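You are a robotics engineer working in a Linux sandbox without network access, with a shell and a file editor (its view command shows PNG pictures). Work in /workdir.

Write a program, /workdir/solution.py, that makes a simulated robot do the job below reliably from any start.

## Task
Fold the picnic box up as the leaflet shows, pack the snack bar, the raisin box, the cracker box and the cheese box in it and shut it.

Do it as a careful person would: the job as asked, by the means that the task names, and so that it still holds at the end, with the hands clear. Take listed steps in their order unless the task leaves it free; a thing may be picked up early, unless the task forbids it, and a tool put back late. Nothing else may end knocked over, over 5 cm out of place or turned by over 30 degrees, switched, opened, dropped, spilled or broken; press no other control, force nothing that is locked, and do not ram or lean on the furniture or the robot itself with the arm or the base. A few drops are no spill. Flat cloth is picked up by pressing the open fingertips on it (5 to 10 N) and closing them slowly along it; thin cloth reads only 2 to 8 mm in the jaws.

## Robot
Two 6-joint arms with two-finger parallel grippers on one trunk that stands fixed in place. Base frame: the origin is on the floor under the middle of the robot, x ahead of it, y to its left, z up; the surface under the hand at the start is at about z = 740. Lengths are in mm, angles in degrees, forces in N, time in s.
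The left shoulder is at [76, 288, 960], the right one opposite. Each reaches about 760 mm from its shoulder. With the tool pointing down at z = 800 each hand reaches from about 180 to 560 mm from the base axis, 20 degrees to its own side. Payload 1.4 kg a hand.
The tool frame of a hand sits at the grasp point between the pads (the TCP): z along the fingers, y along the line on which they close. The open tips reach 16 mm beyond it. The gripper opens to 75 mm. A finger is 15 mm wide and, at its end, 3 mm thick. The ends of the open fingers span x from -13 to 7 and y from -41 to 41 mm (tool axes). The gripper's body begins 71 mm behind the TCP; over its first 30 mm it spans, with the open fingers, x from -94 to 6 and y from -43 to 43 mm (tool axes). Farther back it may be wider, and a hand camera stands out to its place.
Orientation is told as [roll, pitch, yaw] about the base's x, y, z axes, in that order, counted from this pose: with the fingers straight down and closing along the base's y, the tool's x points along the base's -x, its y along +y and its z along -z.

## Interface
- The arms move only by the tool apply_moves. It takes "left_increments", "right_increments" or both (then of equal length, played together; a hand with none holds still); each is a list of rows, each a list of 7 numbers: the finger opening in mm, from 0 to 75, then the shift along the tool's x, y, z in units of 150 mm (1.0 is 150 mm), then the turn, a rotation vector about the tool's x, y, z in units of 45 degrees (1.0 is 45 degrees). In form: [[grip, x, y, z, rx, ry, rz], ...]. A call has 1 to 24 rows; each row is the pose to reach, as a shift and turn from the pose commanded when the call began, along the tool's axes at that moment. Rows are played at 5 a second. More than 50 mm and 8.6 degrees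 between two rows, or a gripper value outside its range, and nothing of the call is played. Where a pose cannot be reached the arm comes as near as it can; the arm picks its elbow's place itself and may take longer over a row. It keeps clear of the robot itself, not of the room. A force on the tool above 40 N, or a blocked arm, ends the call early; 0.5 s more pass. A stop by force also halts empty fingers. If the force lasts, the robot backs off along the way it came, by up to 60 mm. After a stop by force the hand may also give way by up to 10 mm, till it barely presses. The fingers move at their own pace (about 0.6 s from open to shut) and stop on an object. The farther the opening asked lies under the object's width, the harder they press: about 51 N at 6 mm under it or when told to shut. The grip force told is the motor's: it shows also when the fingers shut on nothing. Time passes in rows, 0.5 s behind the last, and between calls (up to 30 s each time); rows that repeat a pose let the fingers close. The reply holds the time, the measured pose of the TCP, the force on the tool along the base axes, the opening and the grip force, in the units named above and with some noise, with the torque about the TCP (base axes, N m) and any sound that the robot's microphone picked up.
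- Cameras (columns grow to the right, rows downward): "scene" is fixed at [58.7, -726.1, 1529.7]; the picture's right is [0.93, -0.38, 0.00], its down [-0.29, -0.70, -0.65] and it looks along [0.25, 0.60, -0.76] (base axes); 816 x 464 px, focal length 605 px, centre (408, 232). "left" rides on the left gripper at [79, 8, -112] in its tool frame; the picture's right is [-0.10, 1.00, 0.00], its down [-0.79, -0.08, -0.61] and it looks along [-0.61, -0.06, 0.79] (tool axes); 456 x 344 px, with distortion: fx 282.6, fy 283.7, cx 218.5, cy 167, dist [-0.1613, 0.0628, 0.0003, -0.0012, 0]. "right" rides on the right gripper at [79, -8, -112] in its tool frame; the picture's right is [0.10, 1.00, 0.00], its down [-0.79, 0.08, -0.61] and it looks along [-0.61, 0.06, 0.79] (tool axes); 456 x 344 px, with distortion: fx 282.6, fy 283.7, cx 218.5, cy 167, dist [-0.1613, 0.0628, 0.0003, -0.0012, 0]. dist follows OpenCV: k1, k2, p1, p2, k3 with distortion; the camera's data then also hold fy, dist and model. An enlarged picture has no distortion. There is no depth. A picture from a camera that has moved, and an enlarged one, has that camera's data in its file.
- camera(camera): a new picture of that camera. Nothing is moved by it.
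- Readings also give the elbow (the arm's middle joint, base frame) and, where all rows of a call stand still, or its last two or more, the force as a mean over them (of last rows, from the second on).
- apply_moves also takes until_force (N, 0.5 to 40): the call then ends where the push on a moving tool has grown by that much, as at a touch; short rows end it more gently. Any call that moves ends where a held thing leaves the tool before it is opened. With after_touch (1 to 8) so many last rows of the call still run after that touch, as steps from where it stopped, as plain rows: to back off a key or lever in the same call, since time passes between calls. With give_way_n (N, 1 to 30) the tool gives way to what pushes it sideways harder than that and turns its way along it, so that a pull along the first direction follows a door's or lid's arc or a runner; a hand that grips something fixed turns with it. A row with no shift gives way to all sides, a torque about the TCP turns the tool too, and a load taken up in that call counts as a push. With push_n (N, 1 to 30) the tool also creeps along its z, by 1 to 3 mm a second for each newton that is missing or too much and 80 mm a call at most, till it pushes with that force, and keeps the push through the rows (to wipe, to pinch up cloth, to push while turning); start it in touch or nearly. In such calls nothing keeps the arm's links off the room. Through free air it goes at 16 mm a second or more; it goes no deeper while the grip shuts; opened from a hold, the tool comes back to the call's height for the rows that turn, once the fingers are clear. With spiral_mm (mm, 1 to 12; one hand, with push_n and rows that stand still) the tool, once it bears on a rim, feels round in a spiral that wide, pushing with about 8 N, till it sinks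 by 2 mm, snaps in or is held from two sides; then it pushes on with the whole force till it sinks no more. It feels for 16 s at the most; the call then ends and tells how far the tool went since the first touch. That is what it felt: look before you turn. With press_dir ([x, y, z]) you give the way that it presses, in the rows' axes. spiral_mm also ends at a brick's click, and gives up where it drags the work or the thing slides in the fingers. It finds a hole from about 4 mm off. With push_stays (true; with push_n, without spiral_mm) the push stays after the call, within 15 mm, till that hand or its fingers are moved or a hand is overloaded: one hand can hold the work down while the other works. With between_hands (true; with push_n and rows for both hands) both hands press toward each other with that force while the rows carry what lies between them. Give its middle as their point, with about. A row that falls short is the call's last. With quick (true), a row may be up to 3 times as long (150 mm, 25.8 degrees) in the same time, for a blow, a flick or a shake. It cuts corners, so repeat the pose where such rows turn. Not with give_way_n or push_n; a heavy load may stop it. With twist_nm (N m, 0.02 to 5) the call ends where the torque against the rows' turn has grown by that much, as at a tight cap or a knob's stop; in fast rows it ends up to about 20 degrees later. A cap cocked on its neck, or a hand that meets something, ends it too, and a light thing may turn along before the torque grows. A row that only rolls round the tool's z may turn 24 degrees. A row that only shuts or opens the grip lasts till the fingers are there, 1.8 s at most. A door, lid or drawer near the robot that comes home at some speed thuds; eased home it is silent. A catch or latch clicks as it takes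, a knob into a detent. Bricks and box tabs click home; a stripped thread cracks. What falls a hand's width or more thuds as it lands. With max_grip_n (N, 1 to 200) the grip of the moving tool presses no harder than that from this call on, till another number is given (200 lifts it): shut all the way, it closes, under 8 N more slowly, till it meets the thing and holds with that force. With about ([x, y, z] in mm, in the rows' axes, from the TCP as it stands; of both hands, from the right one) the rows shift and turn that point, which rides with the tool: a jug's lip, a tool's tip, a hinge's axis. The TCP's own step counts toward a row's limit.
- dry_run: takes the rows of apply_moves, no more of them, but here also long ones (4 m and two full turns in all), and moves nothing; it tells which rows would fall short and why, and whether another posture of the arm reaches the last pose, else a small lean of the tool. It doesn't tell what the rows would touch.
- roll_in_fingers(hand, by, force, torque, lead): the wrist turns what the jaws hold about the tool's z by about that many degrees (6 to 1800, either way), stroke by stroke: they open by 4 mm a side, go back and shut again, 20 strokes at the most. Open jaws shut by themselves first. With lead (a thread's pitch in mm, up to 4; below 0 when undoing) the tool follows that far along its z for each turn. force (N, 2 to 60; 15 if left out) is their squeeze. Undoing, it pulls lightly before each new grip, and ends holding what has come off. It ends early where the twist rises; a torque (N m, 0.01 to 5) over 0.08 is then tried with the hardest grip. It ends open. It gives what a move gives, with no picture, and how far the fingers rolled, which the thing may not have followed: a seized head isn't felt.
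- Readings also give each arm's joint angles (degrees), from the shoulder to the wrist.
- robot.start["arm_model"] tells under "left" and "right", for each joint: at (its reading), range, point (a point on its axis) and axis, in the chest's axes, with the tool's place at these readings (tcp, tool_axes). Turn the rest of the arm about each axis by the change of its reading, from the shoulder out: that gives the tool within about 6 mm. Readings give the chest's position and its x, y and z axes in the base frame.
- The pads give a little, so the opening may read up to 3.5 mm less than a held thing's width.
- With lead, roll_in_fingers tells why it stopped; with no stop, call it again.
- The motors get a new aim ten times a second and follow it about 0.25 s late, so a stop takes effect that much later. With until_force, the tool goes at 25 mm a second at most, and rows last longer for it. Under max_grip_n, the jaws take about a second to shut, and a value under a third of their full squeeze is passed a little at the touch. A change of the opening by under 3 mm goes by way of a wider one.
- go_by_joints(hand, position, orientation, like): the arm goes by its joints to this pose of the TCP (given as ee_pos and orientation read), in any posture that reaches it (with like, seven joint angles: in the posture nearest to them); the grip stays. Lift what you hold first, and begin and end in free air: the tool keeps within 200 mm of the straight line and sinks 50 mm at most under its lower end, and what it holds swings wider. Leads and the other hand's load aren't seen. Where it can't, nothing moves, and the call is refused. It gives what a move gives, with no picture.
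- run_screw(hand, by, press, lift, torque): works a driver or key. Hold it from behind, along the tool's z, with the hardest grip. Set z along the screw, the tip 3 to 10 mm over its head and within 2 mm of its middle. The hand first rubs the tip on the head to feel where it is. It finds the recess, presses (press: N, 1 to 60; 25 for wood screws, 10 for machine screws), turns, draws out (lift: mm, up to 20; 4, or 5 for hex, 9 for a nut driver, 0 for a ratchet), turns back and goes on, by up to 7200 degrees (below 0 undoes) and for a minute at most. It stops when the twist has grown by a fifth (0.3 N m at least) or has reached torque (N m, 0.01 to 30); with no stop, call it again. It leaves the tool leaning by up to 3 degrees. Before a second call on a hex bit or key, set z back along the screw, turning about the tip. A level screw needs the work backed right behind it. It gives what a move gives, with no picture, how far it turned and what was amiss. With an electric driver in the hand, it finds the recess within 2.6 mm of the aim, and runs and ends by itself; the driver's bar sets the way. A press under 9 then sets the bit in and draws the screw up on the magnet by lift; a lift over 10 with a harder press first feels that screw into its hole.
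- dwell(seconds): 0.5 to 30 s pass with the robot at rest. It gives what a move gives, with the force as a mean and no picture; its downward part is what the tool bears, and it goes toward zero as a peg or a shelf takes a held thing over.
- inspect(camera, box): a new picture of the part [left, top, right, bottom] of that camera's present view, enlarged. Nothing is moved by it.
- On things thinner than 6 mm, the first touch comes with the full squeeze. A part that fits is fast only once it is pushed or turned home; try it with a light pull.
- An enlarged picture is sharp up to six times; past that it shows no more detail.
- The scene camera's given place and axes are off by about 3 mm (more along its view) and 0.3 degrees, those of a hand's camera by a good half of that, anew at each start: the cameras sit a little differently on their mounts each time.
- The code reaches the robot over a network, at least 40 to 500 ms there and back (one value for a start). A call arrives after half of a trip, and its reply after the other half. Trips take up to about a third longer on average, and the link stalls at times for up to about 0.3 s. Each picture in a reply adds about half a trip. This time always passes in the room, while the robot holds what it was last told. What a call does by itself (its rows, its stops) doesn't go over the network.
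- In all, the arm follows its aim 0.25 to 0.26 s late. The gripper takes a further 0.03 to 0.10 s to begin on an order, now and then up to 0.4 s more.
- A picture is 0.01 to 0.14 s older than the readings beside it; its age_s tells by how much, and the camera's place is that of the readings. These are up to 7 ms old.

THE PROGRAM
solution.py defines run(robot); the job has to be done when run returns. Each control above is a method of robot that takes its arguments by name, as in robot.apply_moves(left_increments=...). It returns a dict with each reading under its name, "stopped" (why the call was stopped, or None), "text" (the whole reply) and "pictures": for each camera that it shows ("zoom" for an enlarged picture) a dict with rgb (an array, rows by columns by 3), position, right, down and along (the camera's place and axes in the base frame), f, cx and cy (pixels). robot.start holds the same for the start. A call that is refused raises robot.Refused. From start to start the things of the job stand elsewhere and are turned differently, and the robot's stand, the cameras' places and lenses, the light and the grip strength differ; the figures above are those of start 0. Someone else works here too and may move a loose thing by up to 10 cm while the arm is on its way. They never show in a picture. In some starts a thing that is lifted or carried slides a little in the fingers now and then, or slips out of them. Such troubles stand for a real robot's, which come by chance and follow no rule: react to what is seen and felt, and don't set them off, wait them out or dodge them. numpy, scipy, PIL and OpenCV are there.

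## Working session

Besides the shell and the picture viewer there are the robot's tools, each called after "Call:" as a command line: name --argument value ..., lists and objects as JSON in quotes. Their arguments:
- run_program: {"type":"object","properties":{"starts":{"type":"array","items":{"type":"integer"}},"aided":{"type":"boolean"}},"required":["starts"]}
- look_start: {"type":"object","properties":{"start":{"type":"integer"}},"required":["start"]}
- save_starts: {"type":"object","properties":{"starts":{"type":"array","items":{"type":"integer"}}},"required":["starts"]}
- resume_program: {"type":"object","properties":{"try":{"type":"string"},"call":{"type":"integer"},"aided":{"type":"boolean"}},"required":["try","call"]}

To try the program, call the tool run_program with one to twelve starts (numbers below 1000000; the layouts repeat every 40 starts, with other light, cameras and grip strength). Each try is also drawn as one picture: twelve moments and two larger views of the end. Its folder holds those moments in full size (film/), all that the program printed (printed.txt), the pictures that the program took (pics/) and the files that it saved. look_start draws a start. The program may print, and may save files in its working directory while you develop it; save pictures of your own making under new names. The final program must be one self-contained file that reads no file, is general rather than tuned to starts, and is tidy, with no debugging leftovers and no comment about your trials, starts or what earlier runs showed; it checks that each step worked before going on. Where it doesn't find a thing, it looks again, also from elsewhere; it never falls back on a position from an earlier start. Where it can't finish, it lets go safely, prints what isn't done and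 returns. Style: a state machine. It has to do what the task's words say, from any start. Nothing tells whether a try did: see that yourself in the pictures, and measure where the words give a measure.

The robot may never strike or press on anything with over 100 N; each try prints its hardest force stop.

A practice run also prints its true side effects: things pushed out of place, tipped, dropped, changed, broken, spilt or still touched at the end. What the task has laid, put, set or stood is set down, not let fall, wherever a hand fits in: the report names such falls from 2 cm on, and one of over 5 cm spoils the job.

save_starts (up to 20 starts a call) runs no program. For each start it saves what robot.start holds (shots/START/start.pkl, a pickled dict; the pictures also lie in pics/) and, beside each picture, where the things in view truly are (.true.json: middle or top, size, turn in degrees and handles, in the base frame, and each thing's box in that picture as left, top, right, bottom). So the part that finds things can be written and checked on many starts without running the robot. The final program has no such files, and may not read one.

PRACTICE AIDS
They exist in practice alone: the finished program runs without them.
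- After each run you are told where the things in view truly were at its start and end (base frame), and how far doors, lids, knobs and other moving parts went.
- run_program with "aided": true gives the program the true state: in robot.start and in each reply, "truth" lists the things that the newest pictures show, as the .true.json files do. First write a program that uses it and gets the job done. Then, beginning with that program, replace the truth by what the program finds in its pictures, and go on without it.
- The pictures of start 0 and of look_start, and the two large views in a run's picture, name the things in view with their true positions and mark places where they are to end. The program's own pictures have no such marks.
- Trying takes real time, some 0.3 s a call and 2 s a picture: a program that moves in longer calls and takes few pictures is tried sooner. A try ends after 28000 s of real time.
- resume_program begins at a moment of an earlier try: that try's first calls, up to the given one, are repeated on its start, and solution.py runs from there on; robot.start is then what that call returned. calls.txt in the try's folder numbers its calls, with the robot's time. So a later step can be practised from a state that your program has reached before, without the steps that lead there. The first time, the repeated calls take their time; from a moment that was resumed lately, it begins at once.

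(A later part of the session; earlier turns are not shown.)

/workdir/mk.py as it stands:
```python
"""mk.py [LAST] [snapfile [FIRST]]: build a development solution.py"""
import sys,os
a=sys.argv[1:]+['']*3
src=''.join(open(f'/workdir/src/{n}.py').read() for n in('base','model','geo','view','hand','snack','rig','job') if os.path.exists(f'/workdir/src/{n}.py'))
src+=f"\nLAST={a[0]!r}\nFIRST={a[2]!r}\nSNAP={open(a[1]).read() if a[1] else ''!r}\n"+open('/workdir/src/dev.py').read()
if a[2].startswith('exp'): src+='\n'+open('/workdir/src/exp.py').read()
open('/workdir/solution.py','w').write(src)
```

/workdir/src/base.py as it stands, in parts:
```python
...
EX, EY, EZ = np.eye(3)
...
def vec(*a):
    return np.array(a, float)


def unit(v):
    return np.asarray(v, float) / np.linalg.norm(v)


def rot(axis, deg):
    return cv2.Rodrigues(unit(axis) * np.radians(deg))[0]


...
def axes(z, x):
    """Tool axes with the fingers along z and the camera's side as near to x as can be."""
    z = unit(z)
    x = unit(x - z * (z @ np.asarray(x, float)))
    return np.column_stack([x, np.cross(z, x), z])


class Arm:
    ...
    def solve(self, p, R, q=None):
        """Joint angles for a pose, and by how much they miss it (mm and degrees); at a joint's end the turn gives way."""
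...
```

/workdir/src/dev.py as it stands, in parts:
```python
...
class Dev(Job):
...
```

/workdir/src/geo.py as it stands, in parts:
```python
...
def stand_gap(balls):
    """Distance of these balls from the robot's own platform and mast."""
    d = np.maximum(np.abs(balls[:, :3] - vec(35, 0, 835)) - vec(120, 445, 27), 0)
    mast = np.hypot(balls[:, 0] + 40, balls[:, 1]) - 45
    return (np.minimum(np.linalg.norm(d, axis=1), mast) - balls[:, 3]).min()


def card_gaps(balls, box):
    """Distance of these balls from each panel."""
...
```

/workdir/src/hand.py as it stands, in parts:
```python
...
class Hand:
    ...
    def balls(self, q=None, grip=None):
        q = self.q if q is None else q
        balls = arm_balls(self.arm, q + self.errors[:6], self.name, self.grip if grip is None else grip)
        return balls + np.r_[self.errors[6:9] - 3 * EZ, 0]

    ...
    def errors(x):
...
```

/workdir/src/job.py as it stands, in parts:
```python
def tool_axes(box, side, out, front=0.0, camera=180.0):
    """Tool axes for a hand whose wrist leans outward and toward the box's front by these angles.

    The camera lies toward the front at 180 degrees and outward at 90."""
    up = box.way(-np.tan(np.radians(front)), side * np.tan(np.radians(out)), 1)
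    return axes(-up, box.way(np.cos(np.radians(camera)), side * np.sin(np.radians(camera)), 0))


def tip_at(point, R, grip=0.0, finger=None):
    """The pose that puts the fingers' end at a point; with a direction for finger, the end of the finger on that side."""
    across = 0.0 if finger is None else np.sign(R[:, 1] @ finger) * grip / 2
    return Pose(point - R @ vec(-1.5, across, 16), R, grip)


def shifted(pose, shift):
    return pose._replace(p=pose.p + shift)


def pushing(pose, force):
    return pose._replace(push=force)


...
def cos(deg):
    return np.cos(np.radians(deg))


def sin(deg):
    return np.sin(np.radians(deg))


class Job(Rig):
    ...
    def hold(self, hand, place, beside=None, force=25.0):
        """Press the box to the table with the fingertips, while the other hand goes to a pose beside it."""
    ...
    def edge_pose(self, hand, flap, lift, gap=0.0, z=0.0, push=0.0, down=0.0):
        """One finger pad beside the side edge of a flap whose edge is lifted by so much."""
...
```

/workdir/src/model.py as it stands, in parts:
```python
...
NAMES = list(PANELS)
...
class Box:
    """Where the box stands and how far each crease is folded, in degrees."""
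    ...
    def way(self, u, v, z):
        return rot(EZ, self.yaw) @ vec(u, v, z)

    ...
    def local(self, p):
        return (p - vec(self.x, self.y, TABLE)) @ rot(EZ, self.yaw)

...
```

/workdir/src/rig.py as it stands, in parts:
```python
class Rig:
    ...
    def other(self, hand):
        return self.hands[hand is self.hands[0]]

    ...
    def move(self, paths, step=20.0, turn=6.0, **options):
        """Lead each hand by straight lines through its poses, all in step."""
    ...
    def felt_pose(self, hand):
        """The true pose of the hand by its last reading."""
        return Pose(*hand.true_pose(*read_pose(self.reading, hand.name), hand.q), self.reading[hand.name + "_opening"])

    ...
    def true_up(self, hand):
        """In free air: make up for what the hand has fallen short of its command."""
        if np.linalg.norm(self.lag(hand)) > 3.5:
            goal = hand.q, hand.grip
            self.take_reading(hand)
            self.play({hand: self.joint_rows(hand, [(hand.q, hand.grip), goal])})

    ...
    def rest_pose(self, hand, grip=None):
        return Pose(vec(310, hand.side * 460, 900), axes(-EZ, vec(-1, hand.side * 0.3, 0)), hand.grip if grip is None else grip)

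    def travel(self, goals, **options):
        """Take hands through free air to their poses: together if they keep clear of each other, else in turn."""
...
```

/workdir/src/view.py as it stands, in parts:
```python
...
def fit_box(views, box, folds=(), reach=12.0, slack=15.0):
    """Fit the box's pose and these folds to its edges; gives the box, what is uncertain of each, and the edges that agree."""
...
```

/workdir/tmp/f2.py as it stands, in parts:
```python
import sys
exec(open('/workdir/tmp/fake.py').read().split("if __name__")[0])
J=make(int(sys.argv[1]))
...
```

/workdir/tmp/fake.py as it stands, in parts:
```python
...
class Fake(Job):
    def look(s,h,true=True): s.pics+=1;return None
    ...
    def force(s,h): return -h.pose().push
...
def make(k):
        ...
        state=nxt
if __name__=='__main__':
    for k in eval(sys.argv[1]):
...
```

```bash
cd /workdir
cat > src/exp.py <<'EOF'
def exp(self):
    hand = self.worker
    self.hold(self.other(hand), (22, 25, 75, 18, 0), self.edge_pose(hand, "tuck", 0, 18, 35))
    def T(name):
        return next((t['now'] for t in self.robot.truth if t['name'] == 'picnic box ' + name), -9)
    for lean, grip, N, down, dz in ((15, 40, 8, 11, 2), (6, 75, 8, 11, 2), (6, 75, 6, 10, 2), (6, 75, 8, 11, 5), (0, 0, 8, 10, 2), (9, 0, 8, 10, 2), (28, 30, 8, 10, 2), (6, 75, 10, 13, 2)):
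        def at(lift, gap=0., z=0., push=0., dn=0.):
            u, v = 66.5 + np.sqrt(212 ** 2 - lift ** 2), 92.5 + (3 if grip == 0 else 0)
            pose = tip_at(self.box.at(u, hand.side * (v + gap), lift + z + 3 * sin(lean)), tool_axes(self.box, hand.side, lean), grip, self.box.way(0, hand.side, 0))
            return pushing(pose, self.box.way(0, -hand.side * push, -dn))
        self.move({hand: [at(0, 18, 35)]})
        self.box = fit_box([self.look(hand)], self.box)[0]
        self.move({hand: [at(0, 4, 7)]}, 10); self.true_up(hand)
        self.move({hand: [at(0, 4, -2), at(0, 4, -2, 0, 9)]}, 4)
        off = (self.force(hand)[2] - 9) / 2.5 - 2; hand.errors[8] -= off; hand.goal = shifted(hand.pose(), -off * EZ)
        self.move({hand: [at(0, 4, 0, 0, 4), at(0, 0, 0, N, down), at(0, 0, 0, N, down)]}, 3)
        def st(lift):
            f = self.felt_pose(hand); d = self.box.local(f.p + 16 * f.R[:, 2]) - self.box.local(at(0).p + 16 * at(0).R[:, 2]); F = self.force(hand) @ rot(EZ, self.box.yaw)
            return d, '[z%.1f v%.0f N%.0f F%.0f b%.1f l%.1f]' % (d[2], d[1], F[1], F[2], T('back wall'), T('lid'))
        out = [st(0)[1]]; z0 = 0
        self.move({hand: [at(0, 0, 0, N, 3)]})
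        for z1 in (6, 16, 30, 46):
            self.move({hand: [at(z, 0, 0, N, 3 - min(z / 2, 4)) for z in np.arange(z0 + dz, z1 + .1, dz)]}); z0 = z1
            d, s = st(z1); out.append(s)
            if d[1] < -16: break
        print(lean, grip, N, down, dz, *out)
        self.move({hand: [at(z0), at(z0, 18)]}, 9)
    return 'done'
Dev.exp = exp
EOF
python3 mk.py done runs/036_start36/snap_raise_back_*.txt exp
```

```text
(no output)
```

Call:
resume_program --try "036_start36" --call 42 --aided true

```text
start 36: the program ran to its end; ended at 123 s after 48 calls; force stops 1, the hardest at 44 N; side effects: picnic is still touched; picture: runs/039_start36/film.png
truly, at the start (base frame, mm): picnic box middle [418.0, 38.0, 741.0], turned -93.0 degrees; snack bar middle [623.0, 368.0, 750.0], turned 67.0 degrees; picnic box inside top [422.0, 38.0, 743.0], turned -93.0 degrees; raisin box middle [390.0, 379.0, 768.0], turned -180.0 degrees; cracker box middle [508.0, -349.0, 768.0], turned -51.0 degrees; cheese box middle [389.0, -328.0, 765.0], turned 152.0 degrees; picnic box left outer wall middle [425.0, 178.0, 741.0], turned to 0.0 degrees (shut 90.0, open 0.0); picnic box left wall top middle [427.0, 212.0, 741.0], turned to 0.0 degrees (shut 90.0, open 0.0); picnic box left front ear middle [328.0, 177.0, 741.0], turned to -0.0 degrees (shut 90.0, open 0.0); picnic box left inner wall middle [429.0, 247.0, 741.0], turned to 0.0 degrees (shut 90.0, open 0.0); picnic box left back ear middle [522.0, 168.0, 741.0], turned to 0.0 degrees (shut 90.0, open 0.0); picnic box front wall middle [321.0, 43.0, 741.0], turned to 0.0 degrees (shut 90.0, open 0.0); picnic box right front ear middle [315.0, -92.0, 741.0], turned to -0.0 degrees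 (shut 90.0, open 0.0); picnic box back wall middle [516.0, 33.0, 741.0], turned to -0.0 degrees (shut 90.0, open 0.0); picnic box right outer wall middle [411.0, -102.0, 741.0], turned to 0.0 degrees (shut 90.0, open 0.0); picnic box right wall top middle [409.0, -137.0, 741.0], turned to 0.0 degrees (shut 90.0, open 0.0)
truly, at the end (base frame, mm): picnic box middle [346.0, 4.0, 741.0], turned -62.0 degrees; snack bar middle [623.0, 368.0, 750.0], turned 67.0 degrees; picnic box inside top [349.0, 6.0, 743.0], turned -62.0 degrees; raisin box middle [390.0, 379.0, 768.0], turned -180.0 degrees; cracker box middle [508.0, -349.0, 768.0], turned -51.0 degrees; cheese box middle [389.0, -328.0, 765.0], turned 152.0 degrees; picnic box back wall middle [433.0, 50.0, 742.0], turned to 0.2 degrees (shut 90.0, open 0.0); picnic box left lid wing middle [463.0, 202.0, 742.0], turned to 0.2 degrees (shut 90.0, open 0.0); picnic box tuck flap middle [600.0, 139.0, 742.0], turned to 0.1 degrees (shut 90.0, open 0.0); picnic box right outer wall middle [411.0, -120.0, 742.0], turned to 0.1 degrees (shut 90.0, open 0.0); picnic box front wall middle [259.0, -42.0, 742.0], turned to 0.1 degrees (shut 90.0, open 0.0); picnic box right back ear middle [495.0, -70.0, 742.0], turned to 0.0 degrees (shut 90.0, open 0.0); picnic box lid middle [518.0, 95.0, 742.0], turned to -0.3 degrees (shut 90.0, open 0.0); picnic box right wall top middle [428.0, -150.0, 742.0], turned to 0.5 degrees (shut 90.0, open 0.0); picnic box right front ear middle [324.0, -160.0, 742.0], turned to 0.0 degrees (shut 90.0, open 0.0); picnic box left outer wall middle [280.0, 128.0, 742.0], turned to 0.1 degrees (shut 90.0, open 0.0)
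truly, parts that move: picnic box left outer wall turns from 90 (shut) to 0 (open) degrees: 0 at the start, 0 to 0.2 on the way, 0.1 at the end; picnic box left wall top turns from 90 (shut) to 0 (open) degrees: 0 at the start, 0 to 1.2 on the way, 1.2 at the end; picnic box left front ear turns from 90 (shut) to 0 (open) degrees: -0 at the start, -0 to 0.1 on the way, 0.1 at the end; picnic box left inner wall turns from 90 (shut) to 0 (open) degrees: 0 at the start, 0 to 0 on the way, -0 at the end; picnic box left back ear turns from 90 (shut) to 0 (open) degrees: 0 at the start, 0 to 0.1 on the way, 0 at the end; picnic box front wall turns from 90 (shut) to 0 (open) degrees: 0 at the start, 0 to 0.1 on the way, 0.1 at the end; picnic box right front ear turns from 90 (shut) to 0 (open) degrees: -0 at the start, -0 to -0 on the way, 0 at the end; picnic box back wall turns from 90 (shut) to 0 (open) degrees: -0 at the start, -0 to 4.8 on the way, 0.2 at the end
== exp 42 t 56.4
15 40 8 11 2 [z-1.5 v2 N4 F13 b0.0 l-0.0] [z13.8 v-22 N-3 F-1 b0.0 l0.0]
6 75 8 11 2 [z-1.6 v4 N2 F15 b0.0 l-0.1] [z7.0 v-21 N-0 F-0 b0.0 l-0.0]
   ! 66 row 4 (row 4: the arm can't take that pose from this posture; short by 3.0 mm and 0.0 degr
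6 75 6 10 2 [z-0.5 v-3 N5 F10 b0.0 l-0.0] [z12.7 v-7 N6 F2 b1.4 l1.2] [z20.6 v-15 N-1 F-3 b0.0 l-0.1] [z37.2 v-18 N1 F-1 b0.0 l-0.0]
6 75 8 11 5 [z-1.5 v5 N6 F12 b0.0 l-0.0] [z10.7 v-7 N7 F1 b1.1 l1.0] [z18.9 v-5 N-0 F-1 b3.0 l2.1] [z28.0 v-5 N5 F-2 b4.8 l3.4] [z50.7 v-19 N-5 F-2 b0.2 l-0.3]
   ! 90 stopped in row 6 (left hand): the force on the tool passed its limit at 44 N (the readings
90 stopped tip [279, 99, -1] d [1, 27, 6] a 4 F [-1, 2, 12] H 25 | 346 4 28 
TROUBLE dev abort
```

```bash
cd /workdir
cut -c1-170 runs/031_start36/printed.txt; grep -n "def fork_pose" -A42 runs/031_start36/solution.py | cut -c1-200 | head -70
```

```text
== raise_back 27 t 25.5
29 hold [-1.2, -1.4, 26.0] [-0.8, -2.4, 1.4] tip [93, 161, 37] d [1, 0, 2] a 0 F [-1, 0, 0] H 26 | 418 38 -3 
30 hold [0.4, -0.9, 24.5] [-1.0, -3.4, 1.0] tip [93, 161, 37] d [1, 0, 2] a 0 F [-2, 0, 1] H 24 | 418 38 -3 
31 measure 82 est 417.0 32.1 -2.9 {} sd [0.9, 0.7, 0.3] | 418 38 -3 
33 pry in tip [92, 142, 6] d [0, -6, 3] a 0 F [4, 7, 2] H 24 | 418 38 -3 
35 pry top tip [91, 116, 43] d [-1, -19, 0] a 4 F [0, 0, 0] H 24 | 418 38 -3 LBE3
38 measure 84 est 417.0 32.6 -3.1 {'LBE': 3} sd [0.9, 0.7, 0.3, 0.6] | 418 38 -3 LBE3
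40 pry in tip [91, 142, 6] d [-1, -6, 3] a 1 F [2, 7, 3] H 25 | 418 38 -3 LBE3
42 pry top tip [91, 122, 41] d [-1, -14, -2] a 2 F [-1, 1, 0] H 24 | 418 38 -3 LBE48
45 measure 77 est 416.8 32.2 -3.1 {'LBE': 23} sd [1.0, 0.7, 0.3, 0.5] | 418 38 -3 LBE23
47 fork open tip [104, 113, 20] d [-1, 1, -1] a 0 F [8, 0, -3] H 24 | 418 38 -3 LBE30
48 fork tip [105, 120, 10] d [1, 1, -1] a 0 F [-4, 0, 0] H 25 | 418 38 -3 LBE32
50 top tip [81, 122, 34] d [-3, 2, -2] a 3 F [6, 3, -3] H 24 | 419 37 -3 LBE40 ba33
53 measure 75 est 416.8 31.8 -3.3 {'LBE': 18, 'ba': 12} sd [1.1, 0.7, 0.3, 0.3, 12.0] | 419 37 -3 LBE23 ba13
== push_back 53 t 74.7
55 behind tip [117, 98, 5] d [2, 8, -5] a 1 F [9, 6, -4] H 25 | 419 37 -3 LBE55 ba12
57 raised tip [56, 93, 43] d [-13, 3, -7] a 3 F [2, 0, -1] H 25 | 417 38 -2 LBE107 ba15
59 measure 42 est 409.2 34.7 -4.1 {'ba': 7} sd [1.1, 1.0, 0.3, 0.3] | 417 38 -3 LBE64 ba9
== crease_back 60 t 89.5
62 hold [-2.5, -1.3, 28.1] [-3.4, -3.7, -0.4] tip [115, 184, 25] d [1, 0, 0] a 0 F [-2, 0, 1] H 28 | 417 38 -2 LBE64
63 hold [-4.1, -0.5, 27.5] [-1.9, -2.4, 1.0] tip [115, 184, 25] d [1, 0, 0] a 0 F [-4, 0, 0] H 27 | 417 38 -2 LBE64
65 behind tip [119, 96, 4] d [4, 6, -6] a 2 F [1, 4, -1] H 27 | 419 35 -4 LBE64 ba11
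67 raised tip [68, 105, 21] d [36, 15, -16] a 10 F [8, 4, 0] H 27 | 414 40 -1 tilt 9 LBE81 fr9 ba15
69 measure 89 est 417.8 25.7 -4.7 {'ba': 9} sd [1.1, 0.8, 0.3, 0.3] | 420 33 -5 LBE64
== raise_front 70 t 113.7
72 hold [-1.2, -1.5, 26.3] [-1.8, -1.9, 0.7] tip [-92, 161, 32] d [0, 0, -3] a 0 F [1, 0, -1] H 26 | 420 33 -5 ba10
73 hold [-2.5, -1.8, 25.5] [-1.5, -2.0, 0.8] tip [-92, 161, 32] d [0, 0, -3] a 0 F [1, -1, 0] H 25 | 420 33 -5 ba10
74 measure 64 est 418.5 27.1 -4.5 {} sd [0.9, 0.5, 0.3] | 420 33 -5 ba10
76 pry in tip [-92, 144, 5] d [0, -4, 3] a 1 F [-1, 8, 4] H 24 | 420 33 -5 ba10
78 pry top tip [-91, 119, 44] d [1, -16, 1] a 3 F [1, 1, -1] H 24 | 420 33 -5 LFE5 ba10
81 measure 69 est 417.9 26.8 -4.6 {'LFE': 5} sd [1.0, 0.6, 0.3, 0.8] | 420 33 -5 LFE5 ba10
83 pry in tip [-91, 143, 5] d [1, -5, 3] a 1 F [3, 7, 3] H 26 | 420 33 -5 LFE5 ba10
85 pry top tip [-91, 125, 44] d [1, -10, 1] a 2 F [0, 1, -1] H 25 | 420 33 -4 LFE47 ba10
88 measure 64 est 418.4 27.1 -4.5 {'LFE': 23} sd [1.0, 0.6, 0.3, 0.7] | 420 33 -4 LFE22 ba10
90 fork open tip [-105, 113, 20] d [0, 1, -1] a 0 F [1, 1, -1] H 25 | 420 33 -4 LFE30 ba10
91 fork tip [-105, 120, 9] d [0, 1, -2] a 0 F [-1, 0, 1] H 25 | 420 33 -4 LFE31 fr2 ba10
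93 top tip [-79, 124, 36] d [3, 3, -1] a 1 F [-1, 3, -4] H 24 | 420 33 -5 LFE25 fr51 ba10
   ! 95 stopped in row 3 (left hand): the held thing left the tool; the commanded pose is now the 
96 measure 34 est 419.9 25.7 -4.6 {'LFE': 23, 'fr': 46} sd [1.5, 1.5, 0.5, 1.7, 12.0] | 421 33 -5 LFE23 fr46 ba10
== crease_front 97 t 161.6
100 hold [-2.8, -3.1, 25.6] [-1.3, 0.3, 1.9] tip [-82, 126, 31] d [3, 0, -1] a 0 F [0, 1, 0] H 25 | 423 32 -5 LFE23 ba11
101 hold [0.0, -2.6, 24.9] [-2.1, -0.2, 1.4] tip [-82, 126, 31] d [3, 0, -1] a 0 F [-1, 0, 0] H 24 | 423 32 -5 LFE23 ba11
   ! 103 stopped in row 8 (right hand): the force on the tool passed its limit at 40 N (the reading
103 behind tip [-125, 135, 2] d [0, 0, 0] a 0 F [-1, 0, 2] H 9 | 430 13 0 LFE17 ba11
106 raised tip [-20, 90, 40] d [13, 0, 4] a 3 F [-1, -1, 0] H 10 | 438 1 2 LFE35 ba11 LBE62
108 measure 64 est 435.4 -3.8 1.7 {'fr': 17} sd [1.3, 0.8, 0.3, 0.6] | 438 1 2 LFE26 ba11 fr17
== done 109 t 191.9
903:    def fork_pose(self, hand, end, angle, along, grip, below=0.0):
904-        """The fingers astride the ear of a wall at this angle, the lower one just under it."""
905-        radial = self.box.way(end * cos(angle), 0, sin(angle))
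906-        R = axes(tool_axes(self.box, hand.side, 55, 12 if end > 0 else 0)[:, 2], -end * radial)
907-        outward = unit(radial * (radial @ R[:, 2]) - R[:, 2])
908-        under = unit(np.cross(radial, outward)) * -end * hand.side
909-        point = self.box.at(end * 66.5, hand.side * 105, BOARD / 2) + 38 * radial + along * outward + 3 * under - below * EZ
910-        return tip_at(point, R, grip, under)
911-
912-    def lift_wall(self, end, top):
913-        """Raise the back wall (end 1) or the front wall (end -1) by its ear."""
914-        hand, name = self.worker, "back" if end > 0 else "front"
915-        start = self.fork_pose(hand, end, 0, 17, 30)
916-        outside = shifted(start, self.box.way(0, hand.side * 62, 0))
917-        self.move({hand: [shifted(outside, 25 * EZ), shifted(outside, 3 * EZ)]}, 14, 8)
918-        self.true_up(hand)
919-        self.move({hand: [start]}, 8)
920-        self.note("fork open")
921-        self.move({hand: [self.fork_pose(hand, end, 0, 17, grip) for grip in (22, 14, 6, 6)]})
922-        self.note("fork")
923-
924-        def lifting(angle, force):
925-            return pushing(self.fork_pose(hand, end, angle, 17, 6), force * self.box.way(-end * sin(angle), -0.3 * hand.side, cos(angle)))
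926-
927-        self.move({hand: [lifting(a, min(6, a / 2)) for a in range(2, top + 1, 4)]})
928-        self.wait(2)
929-        self.note("top")
930-        self.look(hand)
931-        rest = self.box.folds[name] = 0.5 * top - 2
932-        self.move({hand: [lifting(a, 0) for a in np.linspace(top - 5, rest, 6)] + [self.fork_pose(hand, end, rest, 17, 24, 2), self.fork_pose(hand, end, rest, 85, 24, 2)]})
933-        self.measure([self.look(hand)], name, "%s %s ear" % (hand.name, name))
934-
935-    def wall_pose(self, hand, end, angle, v=90.0, force=0.0):
936-        """The shut fingers behind the back wall (end 1) or the front wall (end -1), with that wall at this angle."""
937-        if end > 0:
938-            lean = blend(angle, ((25, 56, 14, 172), (90, 46, 8, 175), (140, 36, 0, 180)))
939-        else:
940-            lean = blend(angle, ((10, 52, 0, 180), (50, 45, 30, 155), (90, 22, 28, 110), (140, 22, 5, 120)))
941-        normal = self.box.way(-end * sin(angle), 0, cos(angle))
942-        point = self.box.at(end * (66.5 + 48 * cos(angle)), hand.side * v, BOARD / 2 + 48 * sin(angle)) - 7 * normal
943-        return pushing(tip_at(point, tool_axes(self.box, hand.side, *lean)), force * normal)
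944-
945-    def push_wall(self, end, top):
```

```bash
cd /workdir
cat > tmp/k2.py <<'EOF'
exec(open('/workdir/tmp/fake.py').read().split("if __name__")[0])
J=make(36);h=J.hands[0];J.travel({x:J.rest_pose(x) for x in J.hands})
print(h.arm.lo,h.arm.hi)
def pose(end,a,e,f,sg,s=36,r=42):
    B=J.box;radial=B.way(end*cos(a),0,sin(a));w=B.way(-sin(f),cos(e)*cos(f),sin(e)*cos(f))
    R=axes(-w,sg*radial);o=unit(w-radial*(radial@w));n=B.way(-end*sin(a),0,cos(a))
    fold=np.degrees(np.arctan2(o@n,o@B.way(0,1,0)))
    return tip_at(B.at(end*66.5,105,1.5)+r*radial+s*o,R,3),fold,np.degrees(np.arcsin(w@radial))
for end,x in((1,330),(1,390),(-1,420)):
  for sg in(1,-1):
    print('end',end,'x',x,'sg',sg)
    for a in(0,30,60,90,115,141):
        row=[]
        for e in(35,45,55,65):
            J.box=Box(x,0,0);P,fold,inpl=pose(end,a,e,0,sg);name='back' if end>0 else 'front';J.box.folds={name:a,'left '+name+' ear':fold}
            if end<0: J.box.folds['back']=83
            best=None
            for q0 in(h.arm.q0,h.arm.q0+vec(0,0,0,0,-60,80),h.arm.q0+vec(0,0,0,0,-60,-80)):
                q,m=h.arm.solve(P.p,P.R,q0)
                if best is None or m<best[1]-.1: best=q,m
            q,m=best;b=h.balls(q,3);g=card_gaps(b,J.box);g[NAMES.index('left '+name+' ear')]=99
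            row.append(f'e{e} '+(f'miss{m:3.0f}                          ' if m>1 else f'f{fold:3.0f} q7 {q[5]:4.0f} lim{np.minimum(q-h.arm.lo,h.arm.hi-q).min():3.0f} t{(b[:,2]-b[:,3]).min()-737:3.0f} s{stand_gap(b[4:]):3.0f} c{g.min():3.0f}'))
        print('  a%3d'%a,' | '.join(row))
EOF
python3 tmp/k2.py
```

```text
[-146.  -86.    4.  -86.    4. -116.] [171. 116. 173.  86. 176. 116.]
end 1 x 330 sg 1
  a  0 e35 miss 31                           | e45 miss 37                           | e55 miss 39                           | e65 miss 39                          
  a 30 e35 miss 20                           | e45 miss 29                           | e55 miss 39                           | e65 miss 50                          
  a 60 e35 miss  4                           | e45 miss 11                           | e55 miss 20                           | e65 miss 33                          
  a 90 e35 f  0 q7   86 lim 30 t  6 s196 c  8 | e45 f  0 q7   90 lim 26 t 26 s196 c  7 | e55 f  0 q7   94 lim 22 t 43 s196 c  1 | e65 f  0 q7   98 lim 18 t 43 s196 c -8
  a115 e35 f-16 q7   58 lim 31 t 10 s172 c 20 | e45 f-23 q7   58 lim 41 t 33 s174 c 20 | e55 f-31 q7   57 lim 51 t 46 s173 c 12 | e65 f-42 q7   53 lim 53 t 49 s171 c  7
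  a141 e35 f-29 q7   34 lim 31 t 24 s130 c 30 | e45 f-38 q7   35 lim 41 t 43 s133 c 33 | e55 f-48 q7   35 lim 51 t 47 s136 c 32 | e65 f-59 q7   34 lim 54 t 51 s138 c 32
end 1 x 330 sg -1
  a  0 e35 f 35 q7    4 lim 31 t 19 s183 c 33 | e45 f 45 q7    8 lim 41 t 24 s183 c 33 | e55 f 55 q7   11 lim 52 t 29 s183 c 32 | e65 f 65 q7   15 lim 47 t 33 s184 c 32
  a 30 e35 f 31 q7  -19 lim 31 t 35 s179 c 29 | e45 f 41 q7  -12 lim 41 t 40 s175 c 29 | e55 f 51 q7   -5 lim 52 t 45 s170 c 31 | e65 f 62 q7    3 lim 48 t 49 s168 c 32
  a 60 e35 f 19 q7  -46 lim 31 t 40 s193 c  6 | e45 f 27 q7  -38 lim 42 t 44 s184 c -8 | e55 f 36 q7  -29 lim 52 t 47 s173 c -9 | e65 f 47 q7  -17 lim 51 t 50 s160 c-11
  a 90 e35 f  0 q7  -80 lim 31 t 31 s195 c  4 | e45 f  0 q7  -76 lim 40 t 42 s195 c-11 | e55 f  0 q7  -72 lim 44 t 43 s195 c-11 | e65 f  0 q7  -68 lim 48 t 43 s196 c-25
  a115 e35 f-16 q7 -109 lim  7 t 41 s152 c  3 | e45 f-23 q7 -108 lim  8 t 43 s152 c-11 | e55 f-31 q7 -110 lim  6 t 46 s152 c-10 | e65 f-42 q7 -115 lim  1 t 49 s152 c -7
  a141 e35 miss 11                           | e45 miss 13                           | e55 miss 15                           | e65 miss 18                          
end 1 x 390 sg 1
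  a  0 e35 miss 31                           | e45 miss 38                           | e55 miss 41                           | e65 miss 42                          
  a 30 e35 miss 20                           | e45 miss 29                           | e55 miss 39                           | e65 miss 50                          
  a 60 e35 miss  4                           | e45 miss 10                           | e55 miss 20                           | e65 miss 32                          
  a 90 e35 f  0 q7   86 lim 30 t  6 s236 c  8 | e45 f  0 q7   90 lim 26 t 26 s246 c  7 | e55 f  0 q7   93 lim 23 t 43 s254 c  1 | e65 f  0 q7   97 lim 19 t 43 s256 c -8
  a115 e35 f-16 q7   58 lim 31 t 10 s231 c 20 | e45 f-23 q7   58 lim 41 t 33 s232 c 20 | e55 f-31 q7   56 lim 48 t 46 s231 c 12 | e65 f-42 q7   52 lim 43 t 49 s228 c  7
  a141 e35 f-29 q7   34 lim 31 t 24 s189 c 30 | e45 f-38 q7   34 lim 41 t 43 s192 c 33 | e55 f-48 q7   33 lim 49 t 47 s194 c 32 | e65 f-59 q7   32 lim 44 t 51 s196 c 32
end 1 x 390 sg -1
  a  0 e35 f 35 q7    3 lim 31 t 19 s213 c 33 | e45 f 45 q7    7 lim 41 t 24 s220 c 33 | e55 f 55 q7   10 lim 39 t 29 s224 c 32 | e65 f 65 q7   13 lim 35 t 33 s223 c 32
  a 30 e35 f 31 q7  -20 lim 31 t 35 s230 c 29 | e45 f 41 q7  -13 lim 41 t 40 s235 c 29 | e55 f 51 q7   -6 lim 41 t 45 s230 c 31 | e65 f 62 q7    1 lim 37 t 49 s227 c 32
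  a 60 e35 f 19 q7  -48 lim 31 t 40 s246 c  6 | e45 f 27 q7  -40 lim 42 t 44 s244 c -8 | e55 f 36 q7  -31 lim 46 t 47 s233 c -9 | e65 f 47 q7  -20 lim 42 t 50 s220 c-11
  a 90 e35 f  0 q7  -81 lim 31 t 31 s255 c  4 | e45 f  0 q7  -78 lim 38 t 42 s255 c-11 | e55 f  0 q7  -75 lim 41 t 43 s255 c-11 | e65 f  0 q7  -71 lim 45 t 43 s256 c-25
  a115 e35 f-16 q7 -111 lim  5 t 41 s212 c  3 | e45 f-23 q7 -111 lim  5 t 43 s212 c-11 | e55 f-31 q7 -113 lim  3 t 46 s212 c-10 | e65 miss  2                          
  a141 e35 miss 12                           | e45 miss 15                           | e55 miss 18                           | e65 miss 22                          
end -1 x 420 sg 1
  a  0 e35 f 35 q7    6 lim 31 t 19 s 56 c 25 | e45 f 45 q7   11 lim 41 t 24 s 56 c 33 | e55 f 55 q7   16 lim 43 t 29 s 56 c 32 | e65 f 65 q7   21 lim 46 t 33 s 59 c 32
  a 30 e35 f 31 q7   27 lim 31 t 28 s 76 c 25 | e45 f 41 q7   29 lim 41 t 41 s 79 c 33 | e55 f 51 q7   31 lim 48 t 45 s 84 c 32 | e65 f 62 q7   32 lim 52 t 49 s 88 c 32
  a 60 e35 f 19 q7   52 lim 31 t 12 s121 c  9 | e45 f 27 q7   54 lim 41 t 36 s124 c 30 | e55 f 36 q7   53 lim 50 t 47 s125 c 33 | e65 f 47 q7   50 lim 55 t 50 s123 c 32
  a 90 e35 f  0 q7   85 lim 31 t  6 s153 c  8 | e45 f  0 q7   90 lim 26 t 26 s153 c 25 | e55 f  0 q7   95 lim 21 t 43 s153 c 34 | e65 f  0 q7   99 lim 17 t 43 s153 c 34
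  a115 e35 f-16 q7  116 lim  0 t 10 s126 c 20 | e45 miss  6                           | e55 miss 16                           | e65 miss 29                          
  a141 e35 miss 16                           | e45 miss 25                           | e55 miss 35                           | e65 miss 47                          
end -1 x 420 sg -1
  a  0 e35 miss 30                           | e45 miss 31                           | e55 miss 30                           | e65 miss 28                          
  a 30 e35 miss 15                           | e45 miss 16                           | e55 miss 17                           | e65 miss 18                          
  a 60 e35 f 19 q7 -113 lim  3 t 41 s101 c 35 | e45 f 27 q7 -112 lim  4 t 44 s103 c 34 | e55 f 36 q7 -113 lim  3 t 47 s103 c 31 | e65 miss  1                          
  a 90 e35 f  0 q7  -79 lim 32 t 31 s152 c 36 | e45 f  0 q7  -74 lim 42 t 42 s152 c 33 | e55 f  0 q7  -70 lim 45 t 43 s152 c 26 | e65 f  0 q7  -66 lim 49 t 43 s153 c 19
  a115 e35 f-16 q7  -50 lim 31 t 37 s155 c 35 | e45 f-23 q7  -42 lim 42 t 43 s146 c 34 | e55 f-31 q7  -33 lim 52 t 46 s135 c 29 | e65 f-42 q7  -20 lim 56 t 49 s121 c 24
  a141 e35 f-29 q7  -26 lim 31 t 38 s138 c 32 | e45 f-38 q7  -18 lim 42 t 43 s131 c 34 | e55 f-48 q7   -9 lim 52 t 47 s125 c 33 | e65 f-59 q7    1 lim 55 t 51 s121 c 32
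```

```bash
cd /workdir; ls; wc -l src/*.py
```

```text
mk.py
pics
runs
shots
solution.py
src
start0
tmp
   80 src/base.py
   81 src/dev.py
   26 src/e1.py
   29 src/exp.py
   52 src/exp0.py
   50 src/geo.py
  132 src/hand.py
  402 src/job.py
  102 src/model.py
  171 src/rig.py
  207 src/view.py
 1332 total
```

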